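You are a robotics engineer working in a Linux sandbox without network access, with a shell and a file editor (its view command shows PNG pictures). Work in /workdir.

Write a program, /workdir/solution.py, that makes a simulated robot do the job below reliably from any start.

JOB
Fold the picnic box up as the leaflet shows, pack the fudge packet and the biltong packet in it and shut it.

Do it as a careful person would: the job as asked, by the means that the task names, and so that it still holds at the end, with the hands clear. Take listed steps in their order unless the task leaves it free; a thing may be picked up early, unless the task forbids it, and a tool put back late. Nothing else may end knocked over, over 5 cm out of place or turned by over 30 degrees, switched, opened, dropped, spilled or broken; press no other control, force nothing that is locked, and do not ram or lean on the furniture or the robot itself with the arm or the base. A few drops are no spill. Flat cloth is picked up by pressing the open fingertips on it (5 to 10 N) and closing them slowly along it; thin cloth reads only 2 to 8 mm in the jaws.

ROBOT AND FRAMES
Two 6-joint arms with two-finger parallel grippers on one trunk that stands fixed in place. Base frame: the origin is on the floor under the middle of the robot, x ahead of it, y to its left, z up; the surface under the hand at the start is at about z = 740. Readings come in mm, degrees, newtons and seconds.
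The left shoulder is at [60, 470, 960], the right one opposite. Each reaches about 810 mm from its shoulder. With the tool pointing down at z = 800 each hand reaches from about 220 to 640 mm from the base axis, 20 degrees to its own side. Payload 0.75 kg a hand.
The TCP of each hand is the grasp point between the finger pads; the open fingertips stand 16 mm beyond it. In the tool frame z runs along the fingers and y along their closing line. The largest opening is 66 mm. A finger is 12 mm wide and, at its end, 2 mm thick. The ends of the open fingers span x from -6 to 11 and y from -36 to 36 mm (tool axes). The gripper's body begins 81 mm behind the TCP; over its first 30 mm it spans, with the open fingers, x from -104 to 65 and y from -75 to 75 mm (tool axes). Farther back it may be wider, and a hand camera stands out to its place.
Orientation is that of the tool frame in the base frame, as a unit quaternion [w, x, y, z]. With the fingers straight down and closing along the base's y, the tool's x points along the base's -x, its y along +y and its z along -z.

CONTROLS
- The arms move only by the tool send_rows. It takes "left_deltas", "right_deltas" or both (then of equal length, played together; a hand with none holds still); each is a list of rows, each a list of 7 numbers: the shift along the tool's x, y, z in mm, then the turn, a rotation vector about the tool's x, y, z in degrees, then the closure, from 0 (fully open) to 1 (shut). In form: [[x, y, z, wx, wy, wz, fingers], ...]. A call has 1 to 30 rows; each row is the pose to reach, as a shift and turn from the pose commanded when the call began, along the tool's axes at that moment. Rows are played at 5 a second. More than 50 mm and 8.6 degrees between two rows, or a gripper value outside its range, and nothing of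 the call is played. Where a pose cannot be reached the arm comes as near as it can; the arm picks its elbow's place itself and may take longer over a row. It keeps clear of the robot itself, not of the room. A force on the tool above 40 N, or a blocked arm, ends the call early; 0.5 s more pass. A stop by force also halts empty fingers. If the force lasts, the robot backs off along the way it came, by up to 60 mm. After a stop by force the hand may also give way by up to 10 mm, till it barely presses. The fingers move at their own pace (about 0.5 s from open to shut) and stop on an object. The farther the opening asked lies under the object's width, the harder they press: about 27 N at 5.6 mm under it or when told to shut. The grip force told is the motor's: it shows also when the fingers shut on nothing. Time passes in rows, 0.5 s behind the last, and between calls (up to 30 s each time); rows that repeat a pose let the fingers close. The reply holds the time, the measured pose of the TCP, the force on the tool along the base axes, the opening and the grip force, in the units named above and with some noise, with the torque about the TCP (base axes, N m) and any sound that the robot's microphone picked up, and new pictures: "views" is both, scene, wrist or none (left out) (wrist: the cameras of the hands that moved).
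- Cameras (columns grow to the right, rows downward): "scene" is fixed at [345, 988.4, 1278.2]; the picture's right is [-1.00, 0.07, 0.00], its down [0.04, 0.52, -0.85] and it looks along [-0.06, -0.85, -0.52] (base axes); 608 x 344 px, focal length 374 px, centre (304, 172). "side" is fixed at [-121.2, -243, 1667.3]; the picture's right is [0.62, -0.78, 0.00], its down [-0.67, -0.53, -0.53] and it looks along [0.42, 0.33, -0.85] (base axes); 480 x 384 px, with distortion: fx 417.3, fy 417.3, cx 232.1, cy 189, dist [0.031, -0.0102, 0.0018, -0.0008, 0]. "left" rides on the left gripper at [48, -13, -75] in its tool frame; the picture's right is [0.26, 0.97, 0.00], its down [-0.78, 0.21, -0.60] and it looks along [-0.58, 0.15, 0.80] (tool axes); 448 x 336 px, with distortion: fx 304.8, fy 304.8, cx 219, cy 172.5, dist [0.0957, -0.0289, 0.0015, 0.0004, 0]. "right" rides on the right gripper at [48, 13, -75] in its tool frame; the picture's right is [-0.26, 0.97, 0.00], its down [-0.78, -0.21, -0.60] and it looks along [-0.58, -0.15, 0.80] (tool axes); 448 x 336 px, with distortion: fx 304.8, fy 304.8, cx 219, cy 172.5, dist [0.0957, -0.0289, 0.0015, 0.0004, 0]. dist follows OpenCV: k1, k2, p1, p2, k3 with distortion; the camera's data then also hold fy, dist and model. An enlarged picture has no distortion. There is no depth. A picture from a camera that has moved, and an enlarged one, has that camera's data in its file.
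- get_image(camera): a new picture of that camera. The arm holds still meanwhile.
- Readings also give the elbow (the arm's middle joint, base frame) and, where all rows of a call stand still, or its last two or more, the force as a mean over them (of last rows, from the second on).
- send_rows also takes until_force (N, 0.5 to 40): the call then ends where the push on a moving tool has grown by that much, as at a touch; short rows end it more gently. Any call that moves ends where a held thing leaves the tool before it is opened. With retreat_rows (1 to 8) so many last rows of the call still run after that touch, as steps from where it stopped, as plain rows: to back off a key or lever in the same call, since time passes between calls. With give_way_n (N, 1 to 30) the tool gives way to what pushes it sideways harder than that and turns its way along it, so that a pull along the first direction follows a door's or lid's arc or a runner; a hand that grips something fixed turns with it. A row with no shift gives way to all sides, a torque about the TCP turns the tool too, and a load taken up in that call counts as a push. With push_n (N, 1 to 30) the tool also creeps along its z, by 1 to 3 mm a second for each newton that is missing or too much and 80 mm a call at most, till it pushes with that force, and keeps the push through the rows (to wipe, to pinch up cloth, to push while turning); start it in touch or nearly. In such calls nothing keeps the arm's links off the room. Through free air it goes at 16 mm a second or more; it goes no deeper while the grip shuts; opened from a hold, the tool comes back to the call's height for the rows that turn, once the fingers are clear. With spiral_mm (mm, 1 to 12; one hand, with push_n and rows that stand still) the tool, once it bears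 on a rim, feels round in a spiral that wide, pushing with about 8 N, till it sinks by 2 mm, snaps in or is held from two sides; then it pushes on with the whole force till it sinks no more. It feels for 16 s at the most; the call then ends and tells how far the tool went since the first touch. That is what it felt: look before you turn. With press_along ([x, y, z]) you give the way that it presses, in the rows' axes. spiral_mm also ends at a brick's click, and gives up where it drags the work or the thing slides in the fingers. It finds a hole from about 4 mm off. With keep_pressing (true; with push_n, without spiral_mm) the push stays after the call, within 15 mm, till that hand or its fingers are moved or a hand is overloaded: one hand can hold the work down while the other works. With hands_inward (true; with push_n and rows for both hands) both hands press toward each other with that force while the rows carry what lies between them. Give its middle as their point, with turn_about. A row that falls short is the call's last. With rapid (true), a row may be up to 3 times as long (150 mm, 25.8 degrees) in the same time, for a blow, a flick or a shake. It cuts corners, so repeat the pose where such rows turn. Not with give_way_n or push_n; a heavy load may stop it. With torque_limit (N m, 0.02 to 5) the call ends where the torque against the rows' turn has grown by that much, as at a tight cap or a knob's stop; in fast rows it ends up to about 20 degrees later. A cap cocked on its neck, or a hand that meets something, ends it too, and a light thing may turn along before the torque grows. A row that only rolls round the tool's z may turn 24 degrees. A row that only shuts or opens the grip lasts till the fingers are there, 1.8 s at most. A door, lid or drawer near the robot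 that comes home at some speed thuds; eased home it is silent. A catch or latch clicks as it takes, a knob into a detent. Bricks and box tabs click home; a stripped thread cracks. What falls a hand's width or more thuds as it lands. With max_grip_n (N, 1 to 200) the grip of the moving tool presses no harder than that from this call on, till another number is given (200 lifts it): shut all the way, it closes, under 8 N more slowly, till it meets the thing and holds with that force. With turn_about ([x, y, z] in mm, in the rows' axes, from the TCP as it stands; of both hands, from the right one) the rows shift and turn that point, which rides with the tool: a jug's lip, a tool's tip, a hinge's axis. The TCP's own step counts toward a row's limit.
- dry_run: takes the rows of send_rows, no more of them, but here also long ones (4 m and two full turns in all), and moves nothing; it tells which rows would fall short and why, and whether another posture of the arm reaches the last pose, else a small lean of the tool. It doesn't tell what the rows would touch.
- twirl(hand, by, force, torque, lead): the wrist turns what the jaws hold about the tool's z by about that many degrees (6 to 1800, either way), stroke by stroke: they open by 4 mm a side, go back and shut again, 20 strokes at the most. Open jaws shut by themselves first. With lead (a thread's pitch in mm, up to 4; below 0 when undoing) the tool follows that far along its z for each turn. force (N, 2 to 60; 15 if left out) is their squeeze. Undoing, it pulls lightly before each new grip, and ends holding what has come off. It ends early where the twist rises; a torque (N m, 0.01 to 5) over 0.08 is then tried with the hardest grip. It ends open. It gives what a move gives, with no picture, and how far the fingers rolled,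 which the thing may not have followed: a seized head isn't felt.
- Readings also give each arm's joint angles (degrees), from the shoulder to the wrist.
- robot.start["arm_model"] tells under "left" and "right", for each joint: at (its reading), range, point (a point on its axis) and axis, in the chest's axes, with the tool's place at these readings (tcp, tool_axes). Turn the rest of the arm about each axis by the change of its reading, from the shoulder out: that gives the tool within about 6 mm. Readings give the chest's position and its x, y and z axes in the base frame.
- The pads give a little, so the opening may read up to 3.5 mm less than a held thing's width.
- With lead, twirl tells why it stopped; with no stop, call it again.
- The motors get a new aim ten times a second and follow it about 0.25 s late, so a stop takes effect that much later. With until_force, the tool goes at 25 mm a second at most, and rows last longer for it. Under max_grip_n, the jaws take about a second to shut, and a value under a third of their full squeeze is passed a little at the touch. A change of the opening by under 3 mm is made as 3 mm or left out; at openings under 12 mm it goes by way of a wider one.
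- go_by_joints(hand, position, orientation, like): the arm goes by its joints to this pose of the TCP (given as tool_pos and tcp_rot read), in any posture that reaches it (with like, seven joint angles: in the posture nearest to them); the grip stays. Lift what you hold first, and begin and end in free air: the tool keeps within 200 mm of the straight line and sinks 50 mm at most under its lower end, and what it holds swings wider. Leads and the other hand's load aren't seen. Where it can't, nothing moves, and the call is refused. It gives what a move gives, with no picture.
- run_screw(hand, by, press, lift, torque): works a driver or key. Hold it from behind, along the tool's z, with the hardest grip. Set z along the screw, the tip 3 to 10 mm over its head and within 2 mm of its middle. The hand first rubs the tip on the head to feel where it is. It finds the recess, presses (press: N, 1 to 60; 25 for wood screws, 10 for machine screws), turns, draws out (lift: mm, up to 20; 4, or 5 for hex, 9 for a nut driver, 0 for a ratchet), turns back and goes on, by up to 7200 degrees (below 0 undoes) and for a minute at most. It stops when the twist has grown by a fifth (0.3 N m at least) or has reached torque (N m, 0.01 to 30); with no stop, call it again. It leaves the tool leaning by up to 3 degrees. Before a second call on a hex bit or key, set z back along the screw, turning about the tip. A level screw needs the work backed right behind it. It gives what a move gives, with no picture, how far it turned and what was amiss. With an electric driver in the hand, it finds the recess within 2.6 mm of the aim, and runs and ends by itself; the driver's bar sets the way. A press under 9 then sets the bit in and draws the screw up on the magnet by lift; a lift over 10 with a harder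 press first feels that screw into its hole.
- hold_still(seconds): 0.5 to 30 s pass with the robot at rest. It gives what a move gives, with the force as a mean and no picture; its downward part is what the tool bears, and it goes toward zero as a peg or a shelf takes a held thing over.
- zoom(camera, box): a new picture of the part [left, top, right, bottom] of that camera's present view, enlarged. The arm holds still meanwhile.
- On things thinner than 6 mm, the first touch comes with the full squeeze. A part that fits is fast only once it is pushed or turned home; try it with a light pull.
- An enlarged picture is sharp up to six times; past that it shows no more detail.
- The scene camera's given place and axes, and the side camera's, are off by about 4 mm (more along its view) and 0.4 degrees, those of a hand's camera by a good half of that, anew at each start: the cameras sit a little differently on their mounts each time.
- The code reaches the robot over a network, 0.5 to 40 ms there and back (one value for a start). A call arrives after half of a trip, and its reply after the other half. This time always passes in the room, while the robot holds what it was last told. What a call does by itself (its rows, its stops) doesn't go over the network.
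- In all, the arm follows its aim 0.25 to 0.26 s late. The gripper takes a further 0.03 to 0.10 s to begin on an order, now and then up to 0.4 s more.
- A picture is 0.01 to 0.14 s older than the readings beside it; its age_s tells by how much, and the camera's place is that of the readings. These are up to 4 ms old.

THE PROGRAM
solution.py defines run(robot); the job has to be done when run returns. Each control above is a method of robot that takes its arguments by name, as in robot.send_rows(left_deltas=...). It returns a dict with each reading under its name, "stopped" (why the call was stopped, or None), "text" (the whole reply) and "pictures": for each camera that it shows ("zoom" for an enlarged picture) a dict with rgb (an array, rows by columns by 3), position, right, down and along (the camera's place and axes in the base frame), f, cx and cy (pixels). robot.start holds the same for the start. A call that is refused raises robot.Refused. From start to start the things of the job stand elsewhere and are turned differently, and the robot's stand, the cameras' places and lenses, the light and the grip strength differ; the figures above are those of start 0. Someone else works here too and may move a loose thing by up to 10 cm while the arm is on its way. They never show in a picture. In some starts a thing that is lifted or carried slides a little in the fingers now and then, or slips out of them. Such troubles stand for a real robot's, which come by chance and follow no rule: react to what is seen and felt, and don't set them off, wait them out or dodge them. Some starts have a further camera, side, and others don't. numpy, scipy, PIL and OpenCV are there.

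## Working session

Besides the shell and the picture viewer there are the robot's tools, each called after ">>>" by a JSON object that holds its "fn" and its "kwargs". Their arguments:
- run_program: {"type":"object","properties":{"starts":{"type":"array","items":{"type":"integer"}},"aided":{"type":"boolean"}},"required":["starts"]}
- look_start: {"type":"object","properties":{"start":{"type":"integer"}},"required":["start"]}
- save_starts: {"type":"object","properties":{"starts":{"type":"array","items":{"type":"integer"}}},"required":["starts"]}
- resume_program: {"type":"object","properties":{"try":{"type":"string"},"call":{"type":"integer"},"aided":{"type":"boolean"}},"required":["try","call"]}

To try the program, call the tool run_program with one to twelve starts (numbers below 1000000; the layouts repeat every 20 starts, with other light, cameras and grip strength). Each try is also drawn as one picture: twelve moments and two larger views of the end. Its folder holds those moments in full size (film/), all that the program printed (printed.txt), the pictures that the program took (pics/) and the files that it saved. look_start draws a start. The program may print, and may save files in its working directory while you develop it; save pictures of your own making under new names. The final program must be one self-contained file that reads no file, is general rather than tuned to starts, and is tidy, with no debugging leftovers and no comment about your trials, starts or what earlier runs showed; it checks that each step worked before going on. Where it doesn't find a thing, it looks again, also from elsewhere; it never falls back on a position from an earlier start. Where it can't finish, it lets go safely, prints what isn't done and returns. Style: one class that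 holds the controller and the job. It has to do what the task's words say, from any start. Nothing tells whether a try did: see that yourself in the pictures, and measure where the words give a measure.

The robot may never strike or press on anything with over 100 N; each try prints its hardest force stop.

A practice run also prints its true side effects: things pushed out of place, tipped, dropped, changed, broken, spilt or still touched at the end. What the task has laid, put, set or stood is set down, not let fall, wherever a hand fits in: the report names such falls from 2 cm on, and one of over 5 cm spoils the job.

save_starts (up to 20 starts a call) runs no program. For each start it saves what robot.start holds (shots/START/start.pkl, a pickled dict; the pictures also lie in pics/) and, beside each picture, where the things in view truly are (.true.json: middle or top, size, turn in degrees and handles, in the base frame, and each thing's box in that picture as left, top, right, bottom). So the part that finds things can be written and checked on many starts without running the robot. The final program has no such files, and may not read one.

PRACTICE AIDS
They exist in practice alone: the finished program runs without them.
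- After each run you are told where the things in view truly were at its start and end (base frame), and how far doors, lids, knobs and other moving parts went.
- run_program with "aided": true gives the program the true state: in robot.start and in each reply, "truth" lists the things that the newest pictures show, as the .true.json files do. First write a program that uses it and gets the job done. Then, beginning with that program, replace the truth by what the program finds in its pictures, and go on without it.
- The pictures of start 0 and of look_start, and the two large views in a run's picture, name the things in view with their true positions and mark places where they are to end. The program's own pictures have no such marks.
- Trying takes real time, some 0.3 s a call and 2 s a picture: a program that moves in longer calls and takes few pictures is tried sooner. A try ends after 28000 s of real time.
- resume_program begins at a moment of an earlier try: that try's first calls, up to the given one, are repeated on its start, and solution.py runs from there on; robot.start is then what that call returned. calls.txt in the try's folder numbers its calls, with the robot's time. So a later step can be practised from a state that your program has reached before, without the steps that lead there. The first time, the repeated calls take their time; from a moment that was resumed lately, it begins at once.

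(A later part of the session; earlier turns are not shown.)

```bash
cd /workdir && cat src/p4.py src/p5.py
```

```text
    # ---- The model of the box ----

    @staticmethod
    def rim_points(outline):
        """Points along a panel's outline: u, v, the rim's direction and its outward normal."""
        outline = np.array(outline, float)
        outward = np.sign(cv2.contourArea(outline.astype(np.float32), True))
        rows = []
        for start, end in zip(outline, np.roll(outline, -1, 0)):
            length = norm(end - start)
            way = (end - start) / length
            rows += [(*(start + way * s), *way, way[1] * outward, -way[0] * outward) for s in np.arange(3, length - 2.9, 5)]
        return np.array(rows)

    @staticmethod
    def panel_frames(box, folds):
        """For each panel the rotation and shift that take its flat u, v into the base frame."""
        frames = {"floor": (rz(box[2]), vec(box[0], box[1], TABLE + CARD / 2))}
        for name, (parent, crease, axis, _) in list(PANELS.items())[1:]:
            rotation, shift = frames[parent]
            turned = rotation @ rot(vec(*axis, 0) * folds[name])
            frames[name] = turned, shift + (rotation - turned) @ vec(*crease, 0)
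        return frames

    def panels(self, box, folds):
        return [np.array(PANELS[name][3]) @ rotation[:, :2].T + shift
                for name, (rotation, shift) in self.panel_frames(box, folds).items()]

    @staticmethod
    def packet_corners(name, pose, floor=TABLE):
        size = PACKETS[name]
        return [cuboid(size * (-0.5, -0.5, 0), size * (0.5, 0.5, 1)) @ rz(pose[2]).T + (pose[0], pose[1], floor)]

    def at(self, u, v, z, box=None):
        """A point of the box frame in the base frame."""
        x, y, yaw = self.box if box is None else box
        return vec(x, y, TABLE) + rz(yaw) @ vec(u, v, z)

    def way(self, u, v, z=0):
        return rz(self.box[2]) @ vec(u, v, z)

    def tool(self, lean=0, roll=0, turn=0, box=None):
        """Fingers down and closing along v; then turned about z, rolled toward +u and leant toward -v."""
        return rz((self.box if box is None else box)[2]) @ rx(lean) @ ry(roll) @ rz(turn) @ DOWN

    def arc(self, u, v, outward):
        """The function that gives a point of a panel's outer face from the panel's angle and the distance from its crease."""
        crease = self.at(u, v, CARD / 2)
        return lambda angle, radius: (crease + outward * (radius * cos(angle) + CARD / 2 * sin(angle))
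                                      + UP * (radius * sin(angle) - CARD / 2 * cos(angle)))

    def on_lid(self, wall, lid, along, out=0):
        """A point of the lid for these folds: along from its crease and out from its middle plane."""
        slope = wall + lid
        return self.at(0, 91.7 + 53 * cos(wall) + along * cos(slope) + out * sin(slope),
                       CARD / 2 + 53 * sin(wall) + along * sin(slope) - out * cos(slope))

    # ---- Pictures ----

    def camera_pose(self, arm, q, fix=None):
        fix = arm.fix if fix is None else fix
        point, rotation = self.true_pose(arm, q, fix)
        return point + rotation @ (arm.mount[0] + fix[9:12]), rotation @ arm.mount[1] @ rot(fix[12:15])

    def view_of(self, arm, picture):
        """Sort a hand camera's pixels by their colour, which is taken relative to that of the table."""
        sharp, smooth = (cv2.GaussianBlur(picture["rgb"].astype(np.float32), (0, 0), blur) + 4 for blur in (0.8, 1.6))
        rgb = np.where(smooth.max(2, keepdims=True) < 60, smooth, sharp)
        warm, blue, light = np.log(rgb[..., 0] / rgb[..., 1]), np.log(rgb[..., 2] / rgb[..., 1]), rgb.max(2)
        greenish = (warm < -0.01) & (2 * warm + blue < -0.28) & (blue < -0.03) & (blue > -0.55) & (light > 70) & (light < 245)
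        if greenish.mean() > 0.04 or arm.green is None:
            arm.green = np.median(warm[greenish]), np.median(blue[greenish])
        warm, blue, lit = warm - arm.green[0], blue - arm.green[1], light > 48
        hue, glaring = warm + 0.5 * blue, rgb[..., 0] > 250
        colours = {
            "table": np.where(light > 70, (warm < 0.09) & (blue < 0.13) & (blue > -0.2) & ~glaring,
                              (light > 18) & (hue < 0.06) & (blue < 0.02) & (blue > -0.5)),
            "card": np.where(glaring, (warm > 0.06) & (warm < 0.66) & (blue < -0.03) & (blue > -0.22),
                             (light > 28) & (warm > 0.24) & (hue > 0.14) & (hue < np.where(lit, 0.45, 0.36)) & (blue > -0.62)
                             & (warm < 0.66) & (blue < np.where(light > 90, -0.03, -0.12))),
            "white": (light > 150) & (warm > 0.07) & (warm < 0.34) & (blue > 0.06),
            "ground": lit & (warm > 0.6) & (blue < -0.45) & (blue < -0.6 * warm),
            "fudge": np.where(light > 160, (warm > 0) & (warm < 0.5) & (blue < -0.1 - 0.7 * warm),
                              (light > 80) & (warm > 0.08) & (blue < -0.3) & (blue < 0.1 - 2.2 * warm)),
            "biltong": lit & (warm > 0.62) & (blue > -0.22 * warm) | (light > 170) & (warm > 0.38) & (blue > 0),
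        }
        free = np.ones(light.shape, np.uint8)
        for finger in (1, -1):
            pixels = self.project(picture, (FINGER * (1, finger, 1) - arm.mount[0]) @ arm.mount[1])
            cv2.fillConvexPoly(free, cv2.convexHull(np.stack(pixels, 1).astype(np.int32)), 0)
        colours = {name: cv2.morphologyEx(mask * free, cv2.MORPH_OPEN, np.ones((3, 3))).astype(np.float32) for name, mask in colours.items()}
        q = self.read_joints(arm)
        view = SimpleNamespace(arm=arm, q=q, lens=picture, colours=colours, tint=(sharp[..., 0] - sharp[..., 1]) / (sharp.sum(2) + 40))
        view.eye, view.axes = self.camera_pose(arm, q)
        return view

    @staticmethod
    def project(lens, rays):
        """The columns and rows of directions given in a camera's axes."""
        x, y = (rays[..., i] / np.maximum(rays[..., 2], 1e-3) for i in (0, 1))
        k1, k2, p1, p2, k3 = lens.get("dist", (0, 0, 0, 0, 0))
        r2 = np.minimum(x * x + y * y, 1.5)
        scale = 1 + r2 * (k1 + r2 * (k2 + r2 * k3))
        column = lens["cx"] - 0.5 + lens["f"] * (x * scale + 2 * p1 * x * y + p2 * (r2 + 2 * x * x))
        row = lens["cy"] - 0.5 + lens.get("fy", lens["f"]) * (y * scale + p1 * (r2 + 2 * y * y) + 2 * p2 * x * y)
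        return [np.clip(a, -9999, 9999).astype(np.float32) for a in (column, row)]

    def sample(self, view, image, places):
        """What an image of this view shows at places (x, y) of the table; 0 outside the picture and behind the shelf."""
        rays = (np.concatenate([places, np.full_like(places[..., :1], TABLE)], -1) - view.eye) @ view.axes
        hidden = self.shadow(view.eye, vec((SHELF_FRONT + 3, 0, SHELF_BOTTOM), (SHELF_FRONT + 3, 0, SHELF_TOP)))[:, 0].max()
        return cv2.remap(image, *self.project(view.lens, rays), cv2.INTER_LINEAR) * (places[..., 0] > hidden)

    def on_table(self, places):
        return (self.edge_x + 6 < places[..., 0]) & (places[..., 0] < self.leaflet_x) & (places[..., 1] > self.end_y + 6)

    @staticmethod
    def shadow(eye, points):
        """The places of the table that these points hide from an eye."""
        return eye[:2] + (points[:, :2] - eye[:2]) * ((eye[2] - TABLE) / np.maximum(eye[2] - points[:, 2], 20))[:, None]

    @staticmethod
    def grid(corner, shape, cell):
        return np.stack(np.meshgrid(np.arange(shape[1]), np.arange(shape[0])), -1) * float(cell) + corner

    @staticmethod
    def paint(outlines, corner, shape, cell):
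        mask = np.zeros(shape, np.uint8)
        for outline in outlines:
            cv2.fillConvexPoly(mask, cv2.convexHull(np.round((outline - corner) / cell * 16).astype(np.int32)), 1, shift=4)
        return mask

    @staticmethod
    def evidence(view, thing):
        """For each pixel: +1 where it speaks for this thing, below 0 where it speaks against it."""
        colours = view.colours
        if thing == "card":
            return colours["card"] - colours["table"] - 0.5 * (colours["ground"] + colours["white"])
        own = cv2.morphologyEx(colours[thing], cv2.MORPH_CLOSE, np.ones((9, 9)))
        return own - (1 - own) * (colours["table"] + colours["ground"] + 0.5 * colours["card"])

    def match(self, views, thing, solids, guess, reach, turns, cell):
        """The pose (x, y, yaw) near a guess at which a shape covers most of its colour, and that area."""
        steps = int(reach / cell)
        shapes = [[[self.shadow(view.eye, solid) for solid in solids(guess + (0, 0, turn))] for turn in turns] for view in views]
        extent = np.vstack([outline for by_view in shapes for shape in by_view for outline in shape])
        corner = extent.min(0) - cell
        size = tuple(((extent.max(0) - corner) / cell + 2).astype(int)[::-1])
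        places = self.grid(corner - steps * cell, np.add(size, 2 * steps), cell)
        scores = 0
        for view, by_view in zip(views, shapes):
            seen = self.sample(view, self.evidence(view, thing), places)
            scores = scores + np.array([cv2.matchTemplate(seen, self.paint(shape, corner, size, cell).astype(np.float32), cv2.TM_CCORR)
                                        for shape in by_view]) * cell ** 2
        offsets = np.arange(-steps, steps + 1) * cell
        scores -= np.hypot(offsets, offsets[:, None]) + np.abs(turns)[:, None, None] * 0.5
        weights = np.exp((scores - scores.max()) / (12 * cell)) * (scores > scores.max() - 36 * cell)
        turn, row, column = np.unravel_index(scores.argmax(), scores.shape)
        near = np.ix_(*(np.arange(max(i - 3, 0), min(i + 4, n)) for i, n in zip((turn, row, column), scores.shape)))
        weights = weights[near] / weights[near].sum()
        return guess + [(weights * a).sum() for a in (offsets[near[2]], offsets[near[1]], np.asarray(turns)[near[0]])], scores.max()

    def edges(self, view, box, folds, reach):
        """Where the picture shows card against table near the outline that the model throws on the table."""
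        frames = self.panel_frames(box, folds)
        corner = box[:2] - 600
        covered = self.paint([self.shadow(view.eye, panel) for panel in self.panels(box, folds)], corner, (1200, 1200), 1)
        found = []
        for name, (rotation, shift) in frames.items():
            rim = self.rims[name]
            eye = rotation.T @ (view.eye - shift)
            rim_hidden = ((eye[:2] - rim[:, :2]) * rim[:, 4:6]).sum(1) < 0
            local = np.c_[rim[:, :2], rim_hidden * np.sign(eye[2]) * CARD / 2]
            points = local @ rotation.T + shift
            places = self.shadow(view.eye, points)
            along, out = (self.shadow(view.eye, points + rim[:, i:i + 2] @ rotation[:, :2].T) - places for i in (2, 4))
            normals = along[:, ::-1] * (1, -1) / np.linalg.norm(along, axis=1)[:, None]
            normals *= np.sign((normals * out).sum(1))[:, None]
            free = [covered[tuple(np.clip(places + normals * d - corner + 0.5, 0, 1199).astype(int).T[::-1])] == 0 for d in (3, 7)]
            keep = free[0] & free[1]
            found.append(np.c_[np.full(keep.sum(), len(found)), local[keep], places[keep], normals[keep]])
        found = np.vstack(found)
        places, normals = found[:, 4:6], found[:, 6:8]
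        rays = np.c_[places, np.full(len(places), TABLE)] - view.eye
        distance = np.linalg.norm(rays, axis=1)
        pixel = distance / view.lens["f"] / np.sqrt(1 - ((rays[:, :2] * normals).sum(1) / distance) ** 2)
        offsets = np.arange(-reach - 5, reach + 5.1, 0.5)
        lines = places[:, None] + (offsets * pixel[:, None])[..., None] * normals[:, None]
        tint, card, table = (self.sample(view, image, lines) for image in (view.tint, view.colours["card"], view.colours["table"]))
        step = (tint[:, 7:-13] - tint[:, 13:-7]) * (np.maximum(card[:, :-20], card[:, 4:-16]) > 0.5) * (np.maximum(table[:, 20:], table[:, 16:-4]) > 0.5)
        best = (step * np.exp(-(offsets[10:-10] / reach / 1.5) ** 2)).argmax(1)
        rows = np.arange(len(best))
        good = step[rows, best] > 0.02
        hits = lines[rows, best + 10]
        return SimpleNamespace(panel=found[good, 0].astype(int), local=found[good, 1:4], normals=normals[good], pixel=pixel[good],
                               rays=(np.c_[hits, np.full(len(hits), TABLE)] - view.eye)[good] @ view.axes)

    def fit(self, views, box, folds, spread, reaches):
        """Fit the cameras' pose, the box's pose and the folds to the edges in these views.

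        spread holds how unsure the first of these 6 + 3 + 14 numbers are; the others stay.
        """
        def state(x):
            moved = [SimpleNamespace(**{**vars(view), "eye": view.eye + x[:3], "axes": rot(x[3:6]) @ view.axes}) for view in views]
            x = np.r_[x, np.zeros(9 + len(folds) - len(x))]
            return moved, box + x[6:9], {name: angle + change for (name, angle), change in zip(folds.items(), x[9:])}

        def misses(x):
            moved, pose, angles = state(x)
            rotations, shifts = (np.array(a) for a in zip(*self.panel_frames(pose, angles).values()))
            return np.concatenate([
                ((self.shadow(view.eye, np.einsum("nij,nj->ni", rotations[edge.panel], edge.local) + shifts[edge.panel])
                  - self.shadow(view.eye, view.eye + edge.rays @ view.axes.T)) * edge.normals).sum(1) / edge.pixel
                for view, edge in zip(moved, seen)])

        x, prior = np.zeros(len(spread)), np.diag(1 / np.square(spread))
        for reach in reaches:
            moved, pose, angles = state(x)
            seen = [self.edges(view, pose, angles, reach) for view in moved]
            miss = misses(x)
            if len(miss) < 15:
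                return None
            slopes = np.stack([(misses(x + step) - miss) / 0.01 for step in np.eye(len(x)) * 0.01], 1)
            change = np.zeros(len(x))
            for width in np.maximum(0.7, reach / vec(3, 4, 6, 8, 10, 12)):
                left = miss + slopes @ change
                weights = 0.3 / width ** 2 / (1 + (left / width / 2) ** 2) ** 2
                information = slopes.T @ (slopes * weights[:, None])
                change -= np.linalg.solve(information + prior, slopes.T @ (weights * left) + prior @ (x + change))
            x += change
        moved, pose, angles = state(x)
        return SimpleNamespace(views=moved, box=pose, folds=angles, information=information, agreeing=int((np.abs(left) < 1.5).sum()),
                               unsure=np.sqrt(np.diag(np.linalg.inv(information + prior))),
                               wrong=np.mean([sum(self.mismatch(view, pose, angles)) for view in moved]))

    def mismatch(self, view, box, folds, slack=2):
        """The areas in which a view shows table for the model's card, and card on the table beside it."""
        corner, shape = box[:2] - (330, 330), (250, 220)
        places = self.grid(corner, shape, 3)
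        model = self.paint([self.shadow(view.eye, panel) for panel in self.panels(box, folds)], corner, shape, 3)
        kernel = np.ones((2 * slack + 1,) * 2, np.uint8)
        beside = (cv2.dilate(model, np.ones((21, 21))) - cv2.dilate(model, kernel)) * self.on_table(places)
        return [9.0 * cv2.erode((self.sample(view, view.colours[colour], places) > 0.9) * mask, np.ones((2, 2))).sum()
                for colour, mask in (("table", cv2.erode(model, kernel)), ("card", beside))]

    # ---- Calibration on the flat blank ----

    def sight_blank(self, view, box):
        """Where a camera truly is relative to the flat blank, and how well each direction of that is known."""
        rough, area = self.match([view], "card", lambda pose: self.panels(pose, self.folds), box, 70, np.arange(-9, 10, 3), 4)
        fit = area > 3000 and self.fit([view], rough, self.folds, vec(15, 15, 15, 4, 4, 4), (24, 16, 10, 6, 4, 3))
        if not fit or fit.agreeing < 30 or fit.wrong > 1500:
            return None
        spread = np.linalg.inv(fit.information + np.eye(6) * 1e-6) + np.diag(vec(0.3, 0.3, 0.3, 0.06, 0.06, 0.06) ** 2)
        return SimpleNamespace(view=view, eye=fit.views[0].eye, axes=fit.views[0].axes, box=fit.box,
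                               weight=np.linalg.cholesky(np.linalg.inv(spread)).T)

    def adjust(self):
        """Find both arms' errors, and the blank's pose in each survey, that explain all sightings best."""
        def misses(x):
            rows = [(x[:30] - np.tile(CALIBRATION_MEAN, 2)) / np.tile(CALIBRATION_SPREAD, 2)]
            for survey, box in zip(self.surveys, x[30:].reshape(-1, 3)):
                for sight in survey.sights:
                    arm = sight.view.arm
                    eye, axes = self.camera_pose(arm, sight.view.q, x[:15] if arm is self.left else x[15:30])
                    back = rz(sight.box[2] - box[2])
                    eye = self.at(0, 0, 0, sight.box) + back @ (eye - self.at(0, 0, 0, box))
                    rows.append(sight.weight @ np.r_[eye - sight.eye, unrot(back @ axes @ sight.axes.T)])
            return np.concatenate(rows)

        start = np.concatenate([arm.fix for arm in self.arms] + [survey.box for survey in self.surveys])
        x = least_squares(misses, start, method="lm", max_nfev=8 * len(start)).x
        self.left.fix, self.right.fix = x[:15], x[15:30]
        errors = iter(np.linalg.norm(misses(x)[30:].reshape(-1, 6), axis=1))
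        for survey, box in zip(self.surveys, x[30:].reshape(-1, 3)):
            survey.box = box
            for sight in survey.sights:
                sight.error = next(errors)

    def snap(self, *poses):
        """Take a picture with each of these hands, given with its fingertips' pose."""
        self.fly(*[(arm, point, rotation, WIDEST, 0) for arm, point, rotation in poses], views="wrist")
        return [self.view_of(arm, self.reading["pictures"][arm.name]) for arm, _, _ in poses]

    def overview(self, shift=0):
        """Six views of the table from high up."""
        views = []
        for poses in ((((320, 330, 1075), ry(28)), ((320, -230, 1075), ry(28))),
                      (((360, 170, 1055), rx(-30) @ rz(90)), ((360, -200, 1055), rx(30) @ rz(-90))),
                      (((360, 430, 1035), rx(-5) @ rz(-90)), ((330, -70, 1035), ry(20) @ rx(15)))):
            views += self.snap(*[(arm, vec(*point) + (0, shift, 0), turn @ DOWN) for arm, (point, turn) in zip(self.arms, poses)])
        return views

    def close_ups(self):
        """Six views of the flat blank, each with the hand turned in another way."""
        views = []
        for pair in (((0, 130, rx(-5) @ rz(-90)), (0, -50, rx(10) @ rz(90))),
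                     ((20, 250, rx(-30) @ ry(15)), (20, -110, rx(35) @ ry(15))),
                     ((0, 280, rx(-10) @ rz(90)), (0, -190, rx(35) @ rz(-90)))):
            poses = []
            for arm, (u, v, turn) in zip(self.arms, pair):
                x, y, z = self.at(u, v, 0) - turn @ DOWN @ (arm.mount[0] + 290 * arm.mount[1][:, 2] - self.tip())
                while y > 0 and self.room_at(arm, vec(np.clip(x, 290, 380), y, z), turn @ DOWN) < 0:
                    y -= 20
                poses.append((arm, vec(np.clip(x, 290, 380), y, z), turn @ DOWN))
            views += self.snap(*poses)
        return views

    def calibrate(self, views):
        """Add these views of the flat blank to the calibration. Tells whether they agree well enough for that."""
        sights = [sight for sight in (self.sight_blank(view, self.box) for view in views) if sight]
        survey, fixes = SimpleNamespace(box=self.box, sights=sights), [arm.fix for arm in self.arms]
        self.surveys.append(survey)
        while all(sum(sight.view.arm is arm for sight in sights) >= 2 for arm in self.arms) and len(sights) >= 0.55 * len(views):
            self.adjust()
            worst = int(np.argmax([sight.error for sight in sights]))
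            self.note("calibrate", np.array([sight.error for sight in sights]), survey.box)  # dbg
            if sights[worst].error < 3.5:
                self.box = survey.box
                for view in views:
                    view.eye, view.axes = self.camera_pose(view.arm, view.q)
                return True
            del sights[worst]
        self.surveys.pop()
        self.left.fix, self.right.fix = fixes
        return False

    # ---- Finding things ----

    def find_blank(self, views):
        self.box, area = self.match(views, "card", lambda pose: self.panels(pose, self.folds), vec(340, 140, 0), 240, np.arange(-60, 61, 4), 6)
        return area > 60000

    def measure_table(self, views):
        """Find the table's near edge, its right end and the foot of the leaflets."""
        places = self.grid(vec(100, -700), (600, 350), 2)
        table, white, ground = (sum(self.sample(view, view.colours[name], places) for view in views) for name in ("table", "white", "ground"))

        def border(profile):
            total = np.cumsum(profile)
            return 2 * np.flatnonzero(total >= total.max() - 0.2 * np.abs(profile).max())[[0, -1]].mean() + 1

        self.leaflet_x = 100 + border((table - white)[250:].sum(0))
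        self.edge_x = 100 + border((ground + 0.02 - table)[250:400].sum(0))
        self.end_y = -700 + border((ground + 0.02 - table)[:, 90:190].sum(1))

    def find_packet(self, name, views, reach=400):
        """Find a packet within reach of where it was last seen. Tells whether it is there."""
        solid = partial(self.packet_corners, name)
        pose, area = self.match(views, name, solid, self.packets.get(name, vec(360, -100, 0)), reach, np.arange(-90, 90, 10), 4)
        if area < 2500:
            return False
        self.packets[name] = self.match(views, name, solid, pose, 8, np.arange(-8, 8.1, 2), 1)[0]
        self.note("packet", name, self.packets[name], area)  # dbg
        return True

    def survey(self):
        """Find the blank, the packets and the free part of the table, and calibrate the arms on the blank."""
        for shift in (0, 60, -60, 0):
            views = self.overview(shift)
            if self.find_blank(views):
                views += self.close_ups()
                if self.calibrate(views) and all(self.find_packet(name, views) for name in PACKETS):
                    return self.measure_table(views)
        raise RuntimeError("the blank or a packet cannot be seen")

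    @staticmethod
    def fold_range(name):
        return (-60, 105) if "ear" in name else (0, 125) if "wing" in name or name == "flap" else (0, 100) if name in SPRINGY else (-10, 92) if name == "lid" else (0, 92)

    def surprise(self, folds):
        """How far these folds are from what was expected, counted as an area of misfit."""
        changes = np.abs([folds[name] - angle for name, angle in self.expected.items()])
        return (changes + np.minimum(5 * changes, 120)).sum()

    def scan_folds(self, views, box):
        """Guesses at the folds that were worked on: as expected, and where the box's outline best fits these views."""
        yield {**self.folds, **self.expected}
        corner, shape = box[:2] - (270, 330), (270, 180)
        places = self.grid(corner, shape, 3)
        seen = [self.sample(view, self.evidence(view, "card"), places) for view in views]
        seen = [cv2.erode(np.maximum(image, 0), None) * self.on_table(places) - cv2.erode(np.maximum(-image, 0), None) for image in seen]

        def score(folds):
            panels = self.panels(box, folds)
            return sum(9 * (image * self.paint([self.shadow(view.eye, panel) for panel in panels], corner, shape, 3)).sum()
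                       for view, image in zip(views, seen)) - self.surprise(folds)

        for share in (1, 0.5, 0) if self.expected else ():
            folds = {name: angle + share * (self.expected.get(name, angle) - angle) for name, angle in self.folds.items()}
            for name in list(self.expected) * 2:
                folds = max(({**folds, name: angle} for angle in (folds[name], *range(*self.fold_range(name), 5))), key=score)
            yield folds

    def fit_box(self, views, box):
        """The best fit of the box's pose and folds, begun at this pose."""
        fits = []
        for folds in self.scan_folds(views, box):
            spread = [0.01] * 6 + [6, 6, 2] + [5 if name in self.expected else 2 if abs(angle) > 2 else 0.5 for name, angle in folds.items()]
            fit = self.fit(views, box, folds, spread, (14, 8, 5, 3))
            if fit:
                fit.cost = sum(sum(self.mismatch(view, fit.box, fit.folds, 1)) for view in views) + self.surprise(fit.folds)
                self.note("fit", fit.box, fit.agreeing, fit.wrong, fit.cost, fit.unsure[6:9], [fit.folds[n] for n in self.expected])  # dbg
                fits.append(fit)
                if fit.cost < 100:
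                    break
        return min(fits, key=lambda fit: fit.cost, default=None)

    def read_box(self, views):
        """Bring the box's pose and folds up to date from these views. Tells whether they show it well enough."""
        box, folds = self.box, {**self.folds, **self.expected}
        for reach in (0, 24, 180):
            if reach:
                box = self.match(views, "card", lambda pose: self.panels(pose, folds), self.box, reach, np.arange(-8, 9) * (1 + reach / 90), 4)[0]
            fit = self.fit_box(views, box)
            if fit and fit.wrong < 200 and fit.agreeing > 40:
                self.box = fit.box
                if (fit.unsure[6:9] > (1.5, 1.5, 0.7)).any():
                    return False
                self.folds, self.expected = {name: np.clip(angle, *self.fold_range(name)) for name, angle in fit.folds.items()}, {}
                return True
        return False

    def look(self, watch):
        """Look at the box with both hands from two places; where it is not seen well, from others, and with all folds in doubt."""
        views = []
        for attempt, (u, v, z, lean) in enumerate(STANCES * (self.watched != watch)):
            views = views[-2:] + self.snap(*[
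                (arm, vec(np.clip(self.box[0] + u * arm.side, 260, 440), self.box[1] + place + v * arm.side, TABLE + z),
                 rx(-arm.side * lean) @ rz(90 * arm.side) @ DOWN) for arm, place in zip(self.arms, watch)])
            if attempt > 2:
                self.expected = {**self.folds, **self.expected}
            if attempt and self.read_box(views):
                self.watched = watch
                break
        if self.watched != watch:
            raise RuntimeError("the box cannot be made out")

    def check_box(self):
        """Raise if the pictures of the last reading show the table where the box should be."""
        for arm in self.arms:
            if arm.name in self.reading.get("pictures", {}):
                missing = self.mismatch(self.view_of(arm, self.reading["pictures"][arm.name]), self.box, self.folds, 4)[0]
                self.note("missing", missing)  # dbg
                if missing > 600 and norm(self.box[:2] - self.alarm) > 6:
                    self.expected, self.alarm = {}, self.box[:2]
                    raise RuntimeError("the box has been moved")

    def seek_packet(self, name):
        """Look for a packet from above, first where it was and then all over the table."""
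        y = min(self.packets[name][1] - 130, 0)
        if not self.find_packet(name, self.snap((self.right, vec(np.clip(self.packets[name][0], 290, 420), y, 980), rx(45) @ rz(-90) @ DOWN)), 160):
            if not any(self.find_packet(name, self.overview(shift), 500) for shift in (0, -100)):
                raise RuntimeError(f"the {name} packet cannot be seen")
```

```bash
cd /workdir && sed -n 1,250p src/p6.py
```

```text
    # ---- Moving the box ----

    def clearance(self, box, poses):
        """How many mm these hand poses, and the box itself, have to spare with the box at this place.

        A pose is an arm, a fingertip's place in the box frame, the tool's lean, roll and turn, the opening and the finger.
        """
        panels = self.panels(box, self.folds)
        corners = np.vstack(panels)
        spare = [(self.leaflet_x + LEAFLET_LEAN * (corners[:, 2] - TABLE) - corners[:, 0]).min(), panels[0][:, 0].min() - self.edge_x + 10]
        for arm, place, angles, gap, finger in poses:
            point = self.at(*place, box)
            spare += [self.room_at(arm, point, self.tool(*angles, box), finger, gap)] + [point[0] - self.edge_x - 8] * (place[2] < 4)
        return min(spare)

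    def best_place(self, lowest, poses):
        """The place of the box, with a y of at least this, that leaves the most room for these poses."""
        def merit(box):
            return min(self.clearance(box, poses), 15) - 0.2 * abs(box[2]) - 0.015 * norm(box[:2] - self.box[:2])

        best = max((vec(x, y, 2) for x in range(270, 460, 20) for y in np.arange(lowest, HIGHEST_Y - 30, 20)), key=merit)
        for step in vec((10, 10, 3), (5, 5, 2), (3, 3, 2), (2, 2, 1)):
            places = [best + step * signs for signs in product((-1, 0, 1), repeat=3)]
            best = max((box for box in places if lowest <= box[1] <= HIGHEST_Y - 10 and abs(box[2]) < 10), key=merit)
        return best

    def roomy(self, lowest, options):
        """Of these lists of poses, the first that has room at some place of the box, or else the one that has the most."""
        return max(options, key=lambda poses: min(5, round(self.clearance(self.best_place(lowest, poses), poses))))

    def station(self, lowest, poses, watch):
        """See that the box lies square, not beyond this y, and so that the hands have room for these poses."""
        for attempt in range(4):
            spare = self.clearance(self.box, poses)
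            placed = lowest - 6 - 2 * attempt < self.box[1] < HIGHEST_Y and abs(self.box[2]) < 12
            if placed and spare >= 5:
                return
            goal = self.best_place(lowest, poses)
            self.note("station", self.box, spare, goal, self.clearance(goal, poses))  # dbg
            if placed and spare >= self.clearance(goal, poses) - 2.5 - attempt:
                return
            (self.slide if self.locked() else self.drag)(goal)
            self.look(watch)
        raise RuntimeError("the box is not where the hands have room")

    def drag(self, goal):
        """Press two fingertips on the blank and draw it over the table."""
        grips, down = [], -12 * UP
        for arm, places in zip(self.arms, ((125, 200), (-125, -175) if self.folds["front wall"] < 3 else (-50,))):
            options = [(arm, (u, v, CARD), (-arm.side * lean, 0, 0), 0, 0) for u in (0, 40, -40) for v in places for lean in (20, 32, 44)]
            grips.append(max(options, key=lambda grip: min(6, *(self.room_at(arm, self.at(*grip[1], box), self.tool(*grip[2], (0, 0, 0)))
                                                                for box in (self.box, goal)))))
        self.hop(*[(arm, self.at(*place) + 11 * UP, self.tool(*angles, (0, 0, 0)), 0, 0) for arm, place, angles, _, _ in grips])
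        self.play(*[(arm, self.line(arm, [to(self.at(*place)), to(force=down)], mm=5)) for arm, place, *_ in grips])
        tips = lambda: np.array([(*self.tip_pose(arm, 0, self.read_joints(arm))[0][:2], TABLE + CARD) for arm in self.arms])
        start, shift = tips() - self.at(0, 0, 0), goal - self.box
        count = math.ceil(max(norm(shift[:2]), 3 * abs(shift[2])) / 15) + 1
        way = np.array([start @ rz(shift[2] * s).T + self.at(0, 0, 0, self.box + shift * s) for s in np.linspace(0, 1, count + 1)])
        pulls = (way[1] - way[0]) * 2.2 / max(np.linalg.norm(way[1] - way[0], axis=1).max(), 1)
        for step, aims in enumerate([*way[1:], *way[[-1] * 4]], 1):
            self.play(*[(arm, self.line(arm, [to(aim, force=down + pull)], mm=8)) for arm, aim, pull in zip(self.arms, aims, pulls)])
            misses, between = aims - tips(), aims - aims.mean(0)
            misses -= between * (misses * between).sum() / (between * between).sum()
            self.note("drag", misses[:, :2].ravel(), pulls[:, :2].ravel(), *[vec(*self.reading[arm.name + "_force"]) for arm in self.arms])  # dbg
            if step >= count and np.linalg.norm(misses, axis=1).max() < 1.8:
                break
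            pulls += np.clip(0.25 * misses, -2.5, 2.5)
        self.note("dragged", np.linalg.norm(way[-1] - tips(), axis=1))  # dbg
        self.play(*[(arm, self.line(arm, [to(tip, force=down), to(force=NONE), to(tip + 12 * UP)], newtons=6)) for arm, tip in zip(self.arms, tips())])
        self.box = goal

    def slide(self, goal):
        """Take the finished tray by its front wall and slide it over the table."""
        arm = self.right
        self.hop((arm, self.at(0, -88, 26), self.tool(), 36, 0))
        self.play((arm, self.still(arm, 6, 0)), max_grip_n=14)
        self.check_grip(arm, 6, 14, "the front wall")
        self.move(arm, to(self.at(0, -88, 26, goal), self.tool(box=goal)), mm=12)
        self.settle(arm)
        self.box = goal
        self.play((arm, self.still(arm, 2, 33)))
        self.play((arm, self.still(arm)), max_grip_n=200)

    def check_grip(self, arm, low, high, thing):
        if not low < self.reading[arm.name + "_finger_gap"] < high or self.reading[arm.name + "_grasp_force"] < 1.5:
            raise RuntimeError(f"{thing} is not between the fingers")

    def hold(self, arm, place, angles, force):
        """Press the box on the table with shut fingers."""
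        self.hop((arm, self.at(*place) + 11 * UP, self.tool(*angles), 0, 0))
        self.move(arm, to(self.at(*place)), to(force=force), mm=5)

    # ---- Folding ----

    def stroke(self, arm, finger, arc, outward, length, rest, top, push):
        """Push a fingertip against a panel's edge and carry the edge up to an angle. Tells whether it kept it."""
        edge = arc(rest, length)
        under = min(edge[2] - TABLE, 9)
        height = edge[2] - TABLE - under
        start, on_table = arc(0, length + 6) + height * UP, UP * (height < 0.5)
        self.move(arm, to(start + 3 * UP), to(start, force=-8 * on_table), finger=finger, mm=5)
        self.note("touch", arm, finger)  # dbg
        sink = np.clip(2.5 - self.tip_error(arm, finger)[2], 0, 6) * on_table
        self.move(arm, to(edge - under * UP - sink, force=-push / 2 * outward - 2 * on_table), to(force=-push * outward - 2 * on_table),
                  to(force=-push * outward), finger=finger, mm=3, newtons=4)
        self.note("engaged", arm, finger)  # dbg
        self.move(arm, *[to(arc(angle, length) - under * UP - sink * 0.6 ** step, force=-np.clip(400 / length / sin(angle), 4, push) * outward)
                         for step, angle in enumerate(np.linspace(rest + 3, top, int((top - rest) / 6) + 1), 1)], finger=finger)
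        self.note("stroke", arm, finger, rest, top, push)  # dbg
        return self.reading[arm.name + "_grasp_force"] > 0.7

    def prise(self, arm, finger, arc, outward, length, rest, pushes):
        """Bend a flat panel up so that its edge stays off the table. Tells whether that was felt to work."""
        for push in pushes:
            kept = self.stroke(arm, finger, arc, outward, length, rest, 40, push)
            self.move(arm, to(arc(24, length), force=-2 * outward), to(arc(12, length + 4), force=NONE), to(arc(0, length + 7) + 10 * UP),
                      finger=finger, mm=8, newtons=3)
            self.note("released")  # dbg
            if kept:
                return True
        return False

    def fold_over(self, name, arm, k, crease, length, rotation, gap, top):
        """Raise a side or a wing, k toward u, and bend it to an angle from which it springs back upright."""
        outward, finger, rest = self.way(k, 0), -k * arm.side, self.folds[name]
        self.expected[name] = rest if rest > 50 else 0
        arc = self.arc(*crease, outward)
        pressing = lambda angle: UP * cos(angle) - outward * sin(angle)
        if rest > 50:
            self.hop((arm, arc(rest - 20, length - 10) + 4 * outward, rotation, 42, finger))
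        else:
            self.hop((arm, arc(0, length + 6) + 9 * UP, rotation, gap, finger))
            if rest < 12 and not self.prise(arm, finger, arc, outward, length, 0, (12, 13, 15, 17) if "side" in name else (10, 11, 13, 15)):
                raise RuntimeError(f"the {name} slips off the finger")
            self.stroke(arm, finger, arc, outward, length, max(rest, 12), 60, 5)
        aims = [to(arc(angle, length - 10), gap=opening, force=-4 * outward) for angle, opening in ((72, 50), (85, 42), (100, 34), (112, 26))
                if angle > rest - 15]
        forces = (4.5, 5, 6, 8, 11, 14, 16) if "side" in name else (3.5, 4, 4.5, 5, 5.5, 6, 7)
        aims += [to(arc(angle, length - 10), gap=18, force=force * pressing(angle))
                 for angle, force in zip((122, 133, 139, 145, 150, 155, 160), forces) if angle <= top]
        ears = {key: -40 for key, panel in PANELS.items() if panel[0] == name and top > 155}
        self.expected |= {name: 79 if top < 155 else 91 if ears else 95, **ears}
        self.move(arm, *aims, finger=finger, newtons=2)
        force = norm(arm.force)
        for _ in range(4):
            high = self.tip_pose(arm, finger, self.read_joints(arm))[0][2] - arc(top, length - 10)[2]
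            self.note("high", high, force)  # dbg
            if high < (3 if ears else 2) or top < 155:
                break
            force += 3 if "side" in name else 1.5
            self.move(arm, to(arc(top, length - 10), force=force * pressing(top)), finger=finger, newtons=1.6)
        if high < -6:
            self.expected |= dict.fromkeys([name, *ears], 0)
        elif high < 5 and top > 155:
            self.creased.add(name)
        self.call("hold_still", seconds=4)
        self.note("over", arm, finger)  # dbg
        self.move(arm, *[to(arc(angle, length - 10), gap=opening, force=force * pressing(angle))
                         for angle, opening, force in ((145, 20, 5), (135, 22, 3), (120, 26, 1), (105, 34, 0), (92, 42, 0), (80, 44, 0))], finger=finger)
        if "side" in name:
            self.move(arm, *[to(self.at(u * k, crease[1], z)) for u, z in ((88, 44), (80, 48), (80, 85))], finger=-finger, mm=9)

    def side_poses(self, k):
        """The holding hand's pose, and the outermost ones of the working hand."""
        worker, holder = self.arms[::k]
        v, turn, gap = (50, 90, 58) if k > 0 else (-60, -94, 63)
        u, z, gap = (145.7, 0, gap) if self.folds[f"{FAR_NEAR[k]} side"] <= 50 else (112, 38, 42)
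        held = (holder, (-25 * k, v / 10, CARD), (37 * k, 0, 90 * holder.side), 0, 0)
        return self.roomy(TRAY_Y, [[held, (worker, (u * k, v, z), (0, roll * k, turn), gap, -1), (worker, (88 * k, v, 44), (0, roll * k, turn), 44, 1)]
                                   for roll in ROLLS[k]])

    def fold_side(self, k, top):
        name, poses = f"{FAR_NEAR[k]} side", self.side_poses(k)
        self.station(TRAY_Y, poses, WATCH_TRAY)
        (holder, place, leaning, _, _), (worker, (_, v, _), angles, gap, _), _ = poses
        self.note("roll", angles)  # dbg
        self.hold(holder, place, leaning, self.way(6 * k, 0, -22))
        self.fold_over(name, worker, k, (86.5 * k, v), 53.2, self.tool(*angles), gap, top)
        self.rise(worker)

    def fold_ear(self, k, end):
        """Sweep an ear inward with one finger, bend it on with the other and pinch it flat against its side."""
        name = f"{FAR_NEAR[k]} {'back' if end > 0 else 'front'} ear"
        worker, holder = self.arms[::end]
        lean, outer = -end * (32 if (k, end) == (1, -1) else 20), -k * end
        u = np.clip(103 - 33 * math.tan(math.radians(min(self.folds[name], 0))), 114, 137)
        held, first = (holder, (0, -20 * end, CARD), (32 * end, 0, 0), 0, 0), (lean, 5 if k > 0 else -1, 90 * end)
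        self.station(TRAY_Y, [held, (worker, (u * k, 120 * end, 31), first, 60, outer), (worker, (85 * k, 54 * end, 24), (lean, 0, 90 * end), 0, 0)],
                     WATCH_TRAY)
        self.expected = {name: self.folds[name], f"{FAR_NEAR[k]} side": 90}
        self.hold(*held[:3], -18 * UP)
        at = lambda u, v, z: self.at(u * k, v * end, z)
        self.hop((worker, at(u, 120, 62), self.tool(*first), 60, outer))
        self.move(worker, to(at(u, 120, 31)), finger=outer, mm=12)
        rows = self.line(worker, [to(at(106, 123, 25), gap=45), to(at(88, 126, 16)), to(at(75, 122, 15)), to(at(64, 113, 16)),
                                  to(at(57, 100, 18), self.tool(lean, 0, 90 * end)), to(at(55, 84, 22)), *[to(gap=gap) for gap in (34, 23, 13, 13)]], outer, 9)
        self.play((worker, rows))
        self.move(worker, *[to(at(u, v, 24), gap=gap) for u, v, gap in (
            (45, 92, 13), (48, 100, 13), (50, 104, 26), (51, 105, 40), (52, 105, 54), (52, 105, 66), (52, 103, 66), (51, 97, 66),
            (49, 88, 66), (48, 78, 66), (48, 66, 66), (50, 54, 66))], finger=-outer)
        self.play((worker, self.line(worker, [to(at(85, 54, 24), gap=gap) for gap in (53, 40, 26, 17, 10, 0, 0, 0, 0, 0)])),
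                  (holder, self.line(holder, [to(force=-7 * UP)])))
        if 5 < self.reading[worker.name + "_finger_gap"] < 14:
            self.creased.add(name)
            self.expected[name] = 98
        self.note("pinched", worker, 0)  # dbg
        self.move(worker, *[to(at(88, 54, z), gap=gap) for gap, z in ((14, 24), (22, 24), (30, 28), (38, 34), (44, 44), (44, 58), (44, 74), (44, 90))],
                  finger=outer)

    def fold_front(self):
        """Take the front wall one step further: off the table, up, or over the ears until its tabs click."""
        arm, outward = self.right, self.way(0, -1)
        held = (self.left, (0, 40, CARD), (-35, 0, 0), 0, 0)
        if self.folds["front wall"] < 20:
            self.station(TRAY_Y, [held, (arm, (0, -211, 0), (15, 0, 0), 50, -1), (arm, (0, -92, 15), (-12, 0, 0), 30, -1)], WATCH_FRONT)
        outward = self.way(0, -1)
        arc, wall = self.arc(0, -91.5, outward), self.folds["front wall"]
        rest = wall + (self.folds["wall top"] + self.folds["inner wall"]) / 2
        self.hold(*held[:3], self.way(0, -3 * (wall < 20), -18))
        if wall < 20 and rest < 3:
            self.expected = {"front wall": 5}
            self.hop((arm, arc(0, 119) + 9 * UP, self.tool(15), 50, -1))
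            self.prise(arm, -1, arc, outward, 111, 0, (10, 11, 13))
        elif wall < 20:
            self.expected = {"front wall": 30, "wall top": 2, "inner wall": 1}
            edge = arc(rest, 111)[2] - TABLE
            under, low = 112.5 - 0.5 * edge, UP * np.clip(0.3 * edge, 2, 6)
            self.hop((arm, arc(0, 121) + 9 * UP, self.tool(28), 50, -1))
            self.move(arm, to(arc(0, 121) + low + UP), to(arc(0, under) + low, force=-2.5 * outward), finger=-1, mm=6)
            self.move(arm, *[to(arc(angle, radius), self.tool(lean), force=-2 * outward) for angle, radius, lean in (
                (8, under - 4, 30), (18, under - 8, 35), (30, 92, 40), (45, 88, 45), (60, 86, 45), (72, 86, 45))], finger=-1, mm=14)
            self.note("scooped", arm, -1)  # dbg
            self.move(arm, to(arc(50, 95), force=NONE), to(arc(30, 110)), to(arc(20, 142)), finger=-1, mm=20)
        else:
            self.expected = {name: self.folds[name] for name in ("front wall", "wall top", "inner wall")}
            self.roll_front(arc, outward, wall)

    def roll_front(self, arc, outward, wall):
        """One finger keeps the front wall upright while the other bends its top over and the inner wall down."""
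        arm, inside = self.right, lambda v, z: self.at(0, v - 91.5, z + CARD / 2)
        under = lambda angle: arc(angle, 111) - (outward * cos(59) + UP * sin(59)) * 28 if angle < 59 else arc(angle, 83 + (angle - 59) * 0.3)
        if self.folds["wall top"] + self.folds["inner wall"] < 30:
            self.hop((arm, arc(0, 142) + UP * (under(wall)[2] - TABLE), self.tool(45), 0, 1))
            self.move(arm, to(under(wall) + 10 * outward), to(under(wall), force=-2 * outward), finger=1, mm=10)
            self.move(arm, *[to(under(angle), gap=np.clip((angle - 45) * 1.4, 0, 50)) for angle in np.linspace(wall + 5, 88, 9)], finger=1)
            first = 0
        else:
            self.hop((arm, arc(wall - 25, 40) + 40 * outward, self.tool(45), WIDEST, -1))
            self.move(arm, to(arc(wall - 10, 40), force=-2 * outward), to(inside(-2, 42)), finger=-1, mm=8)
            first = 4
```

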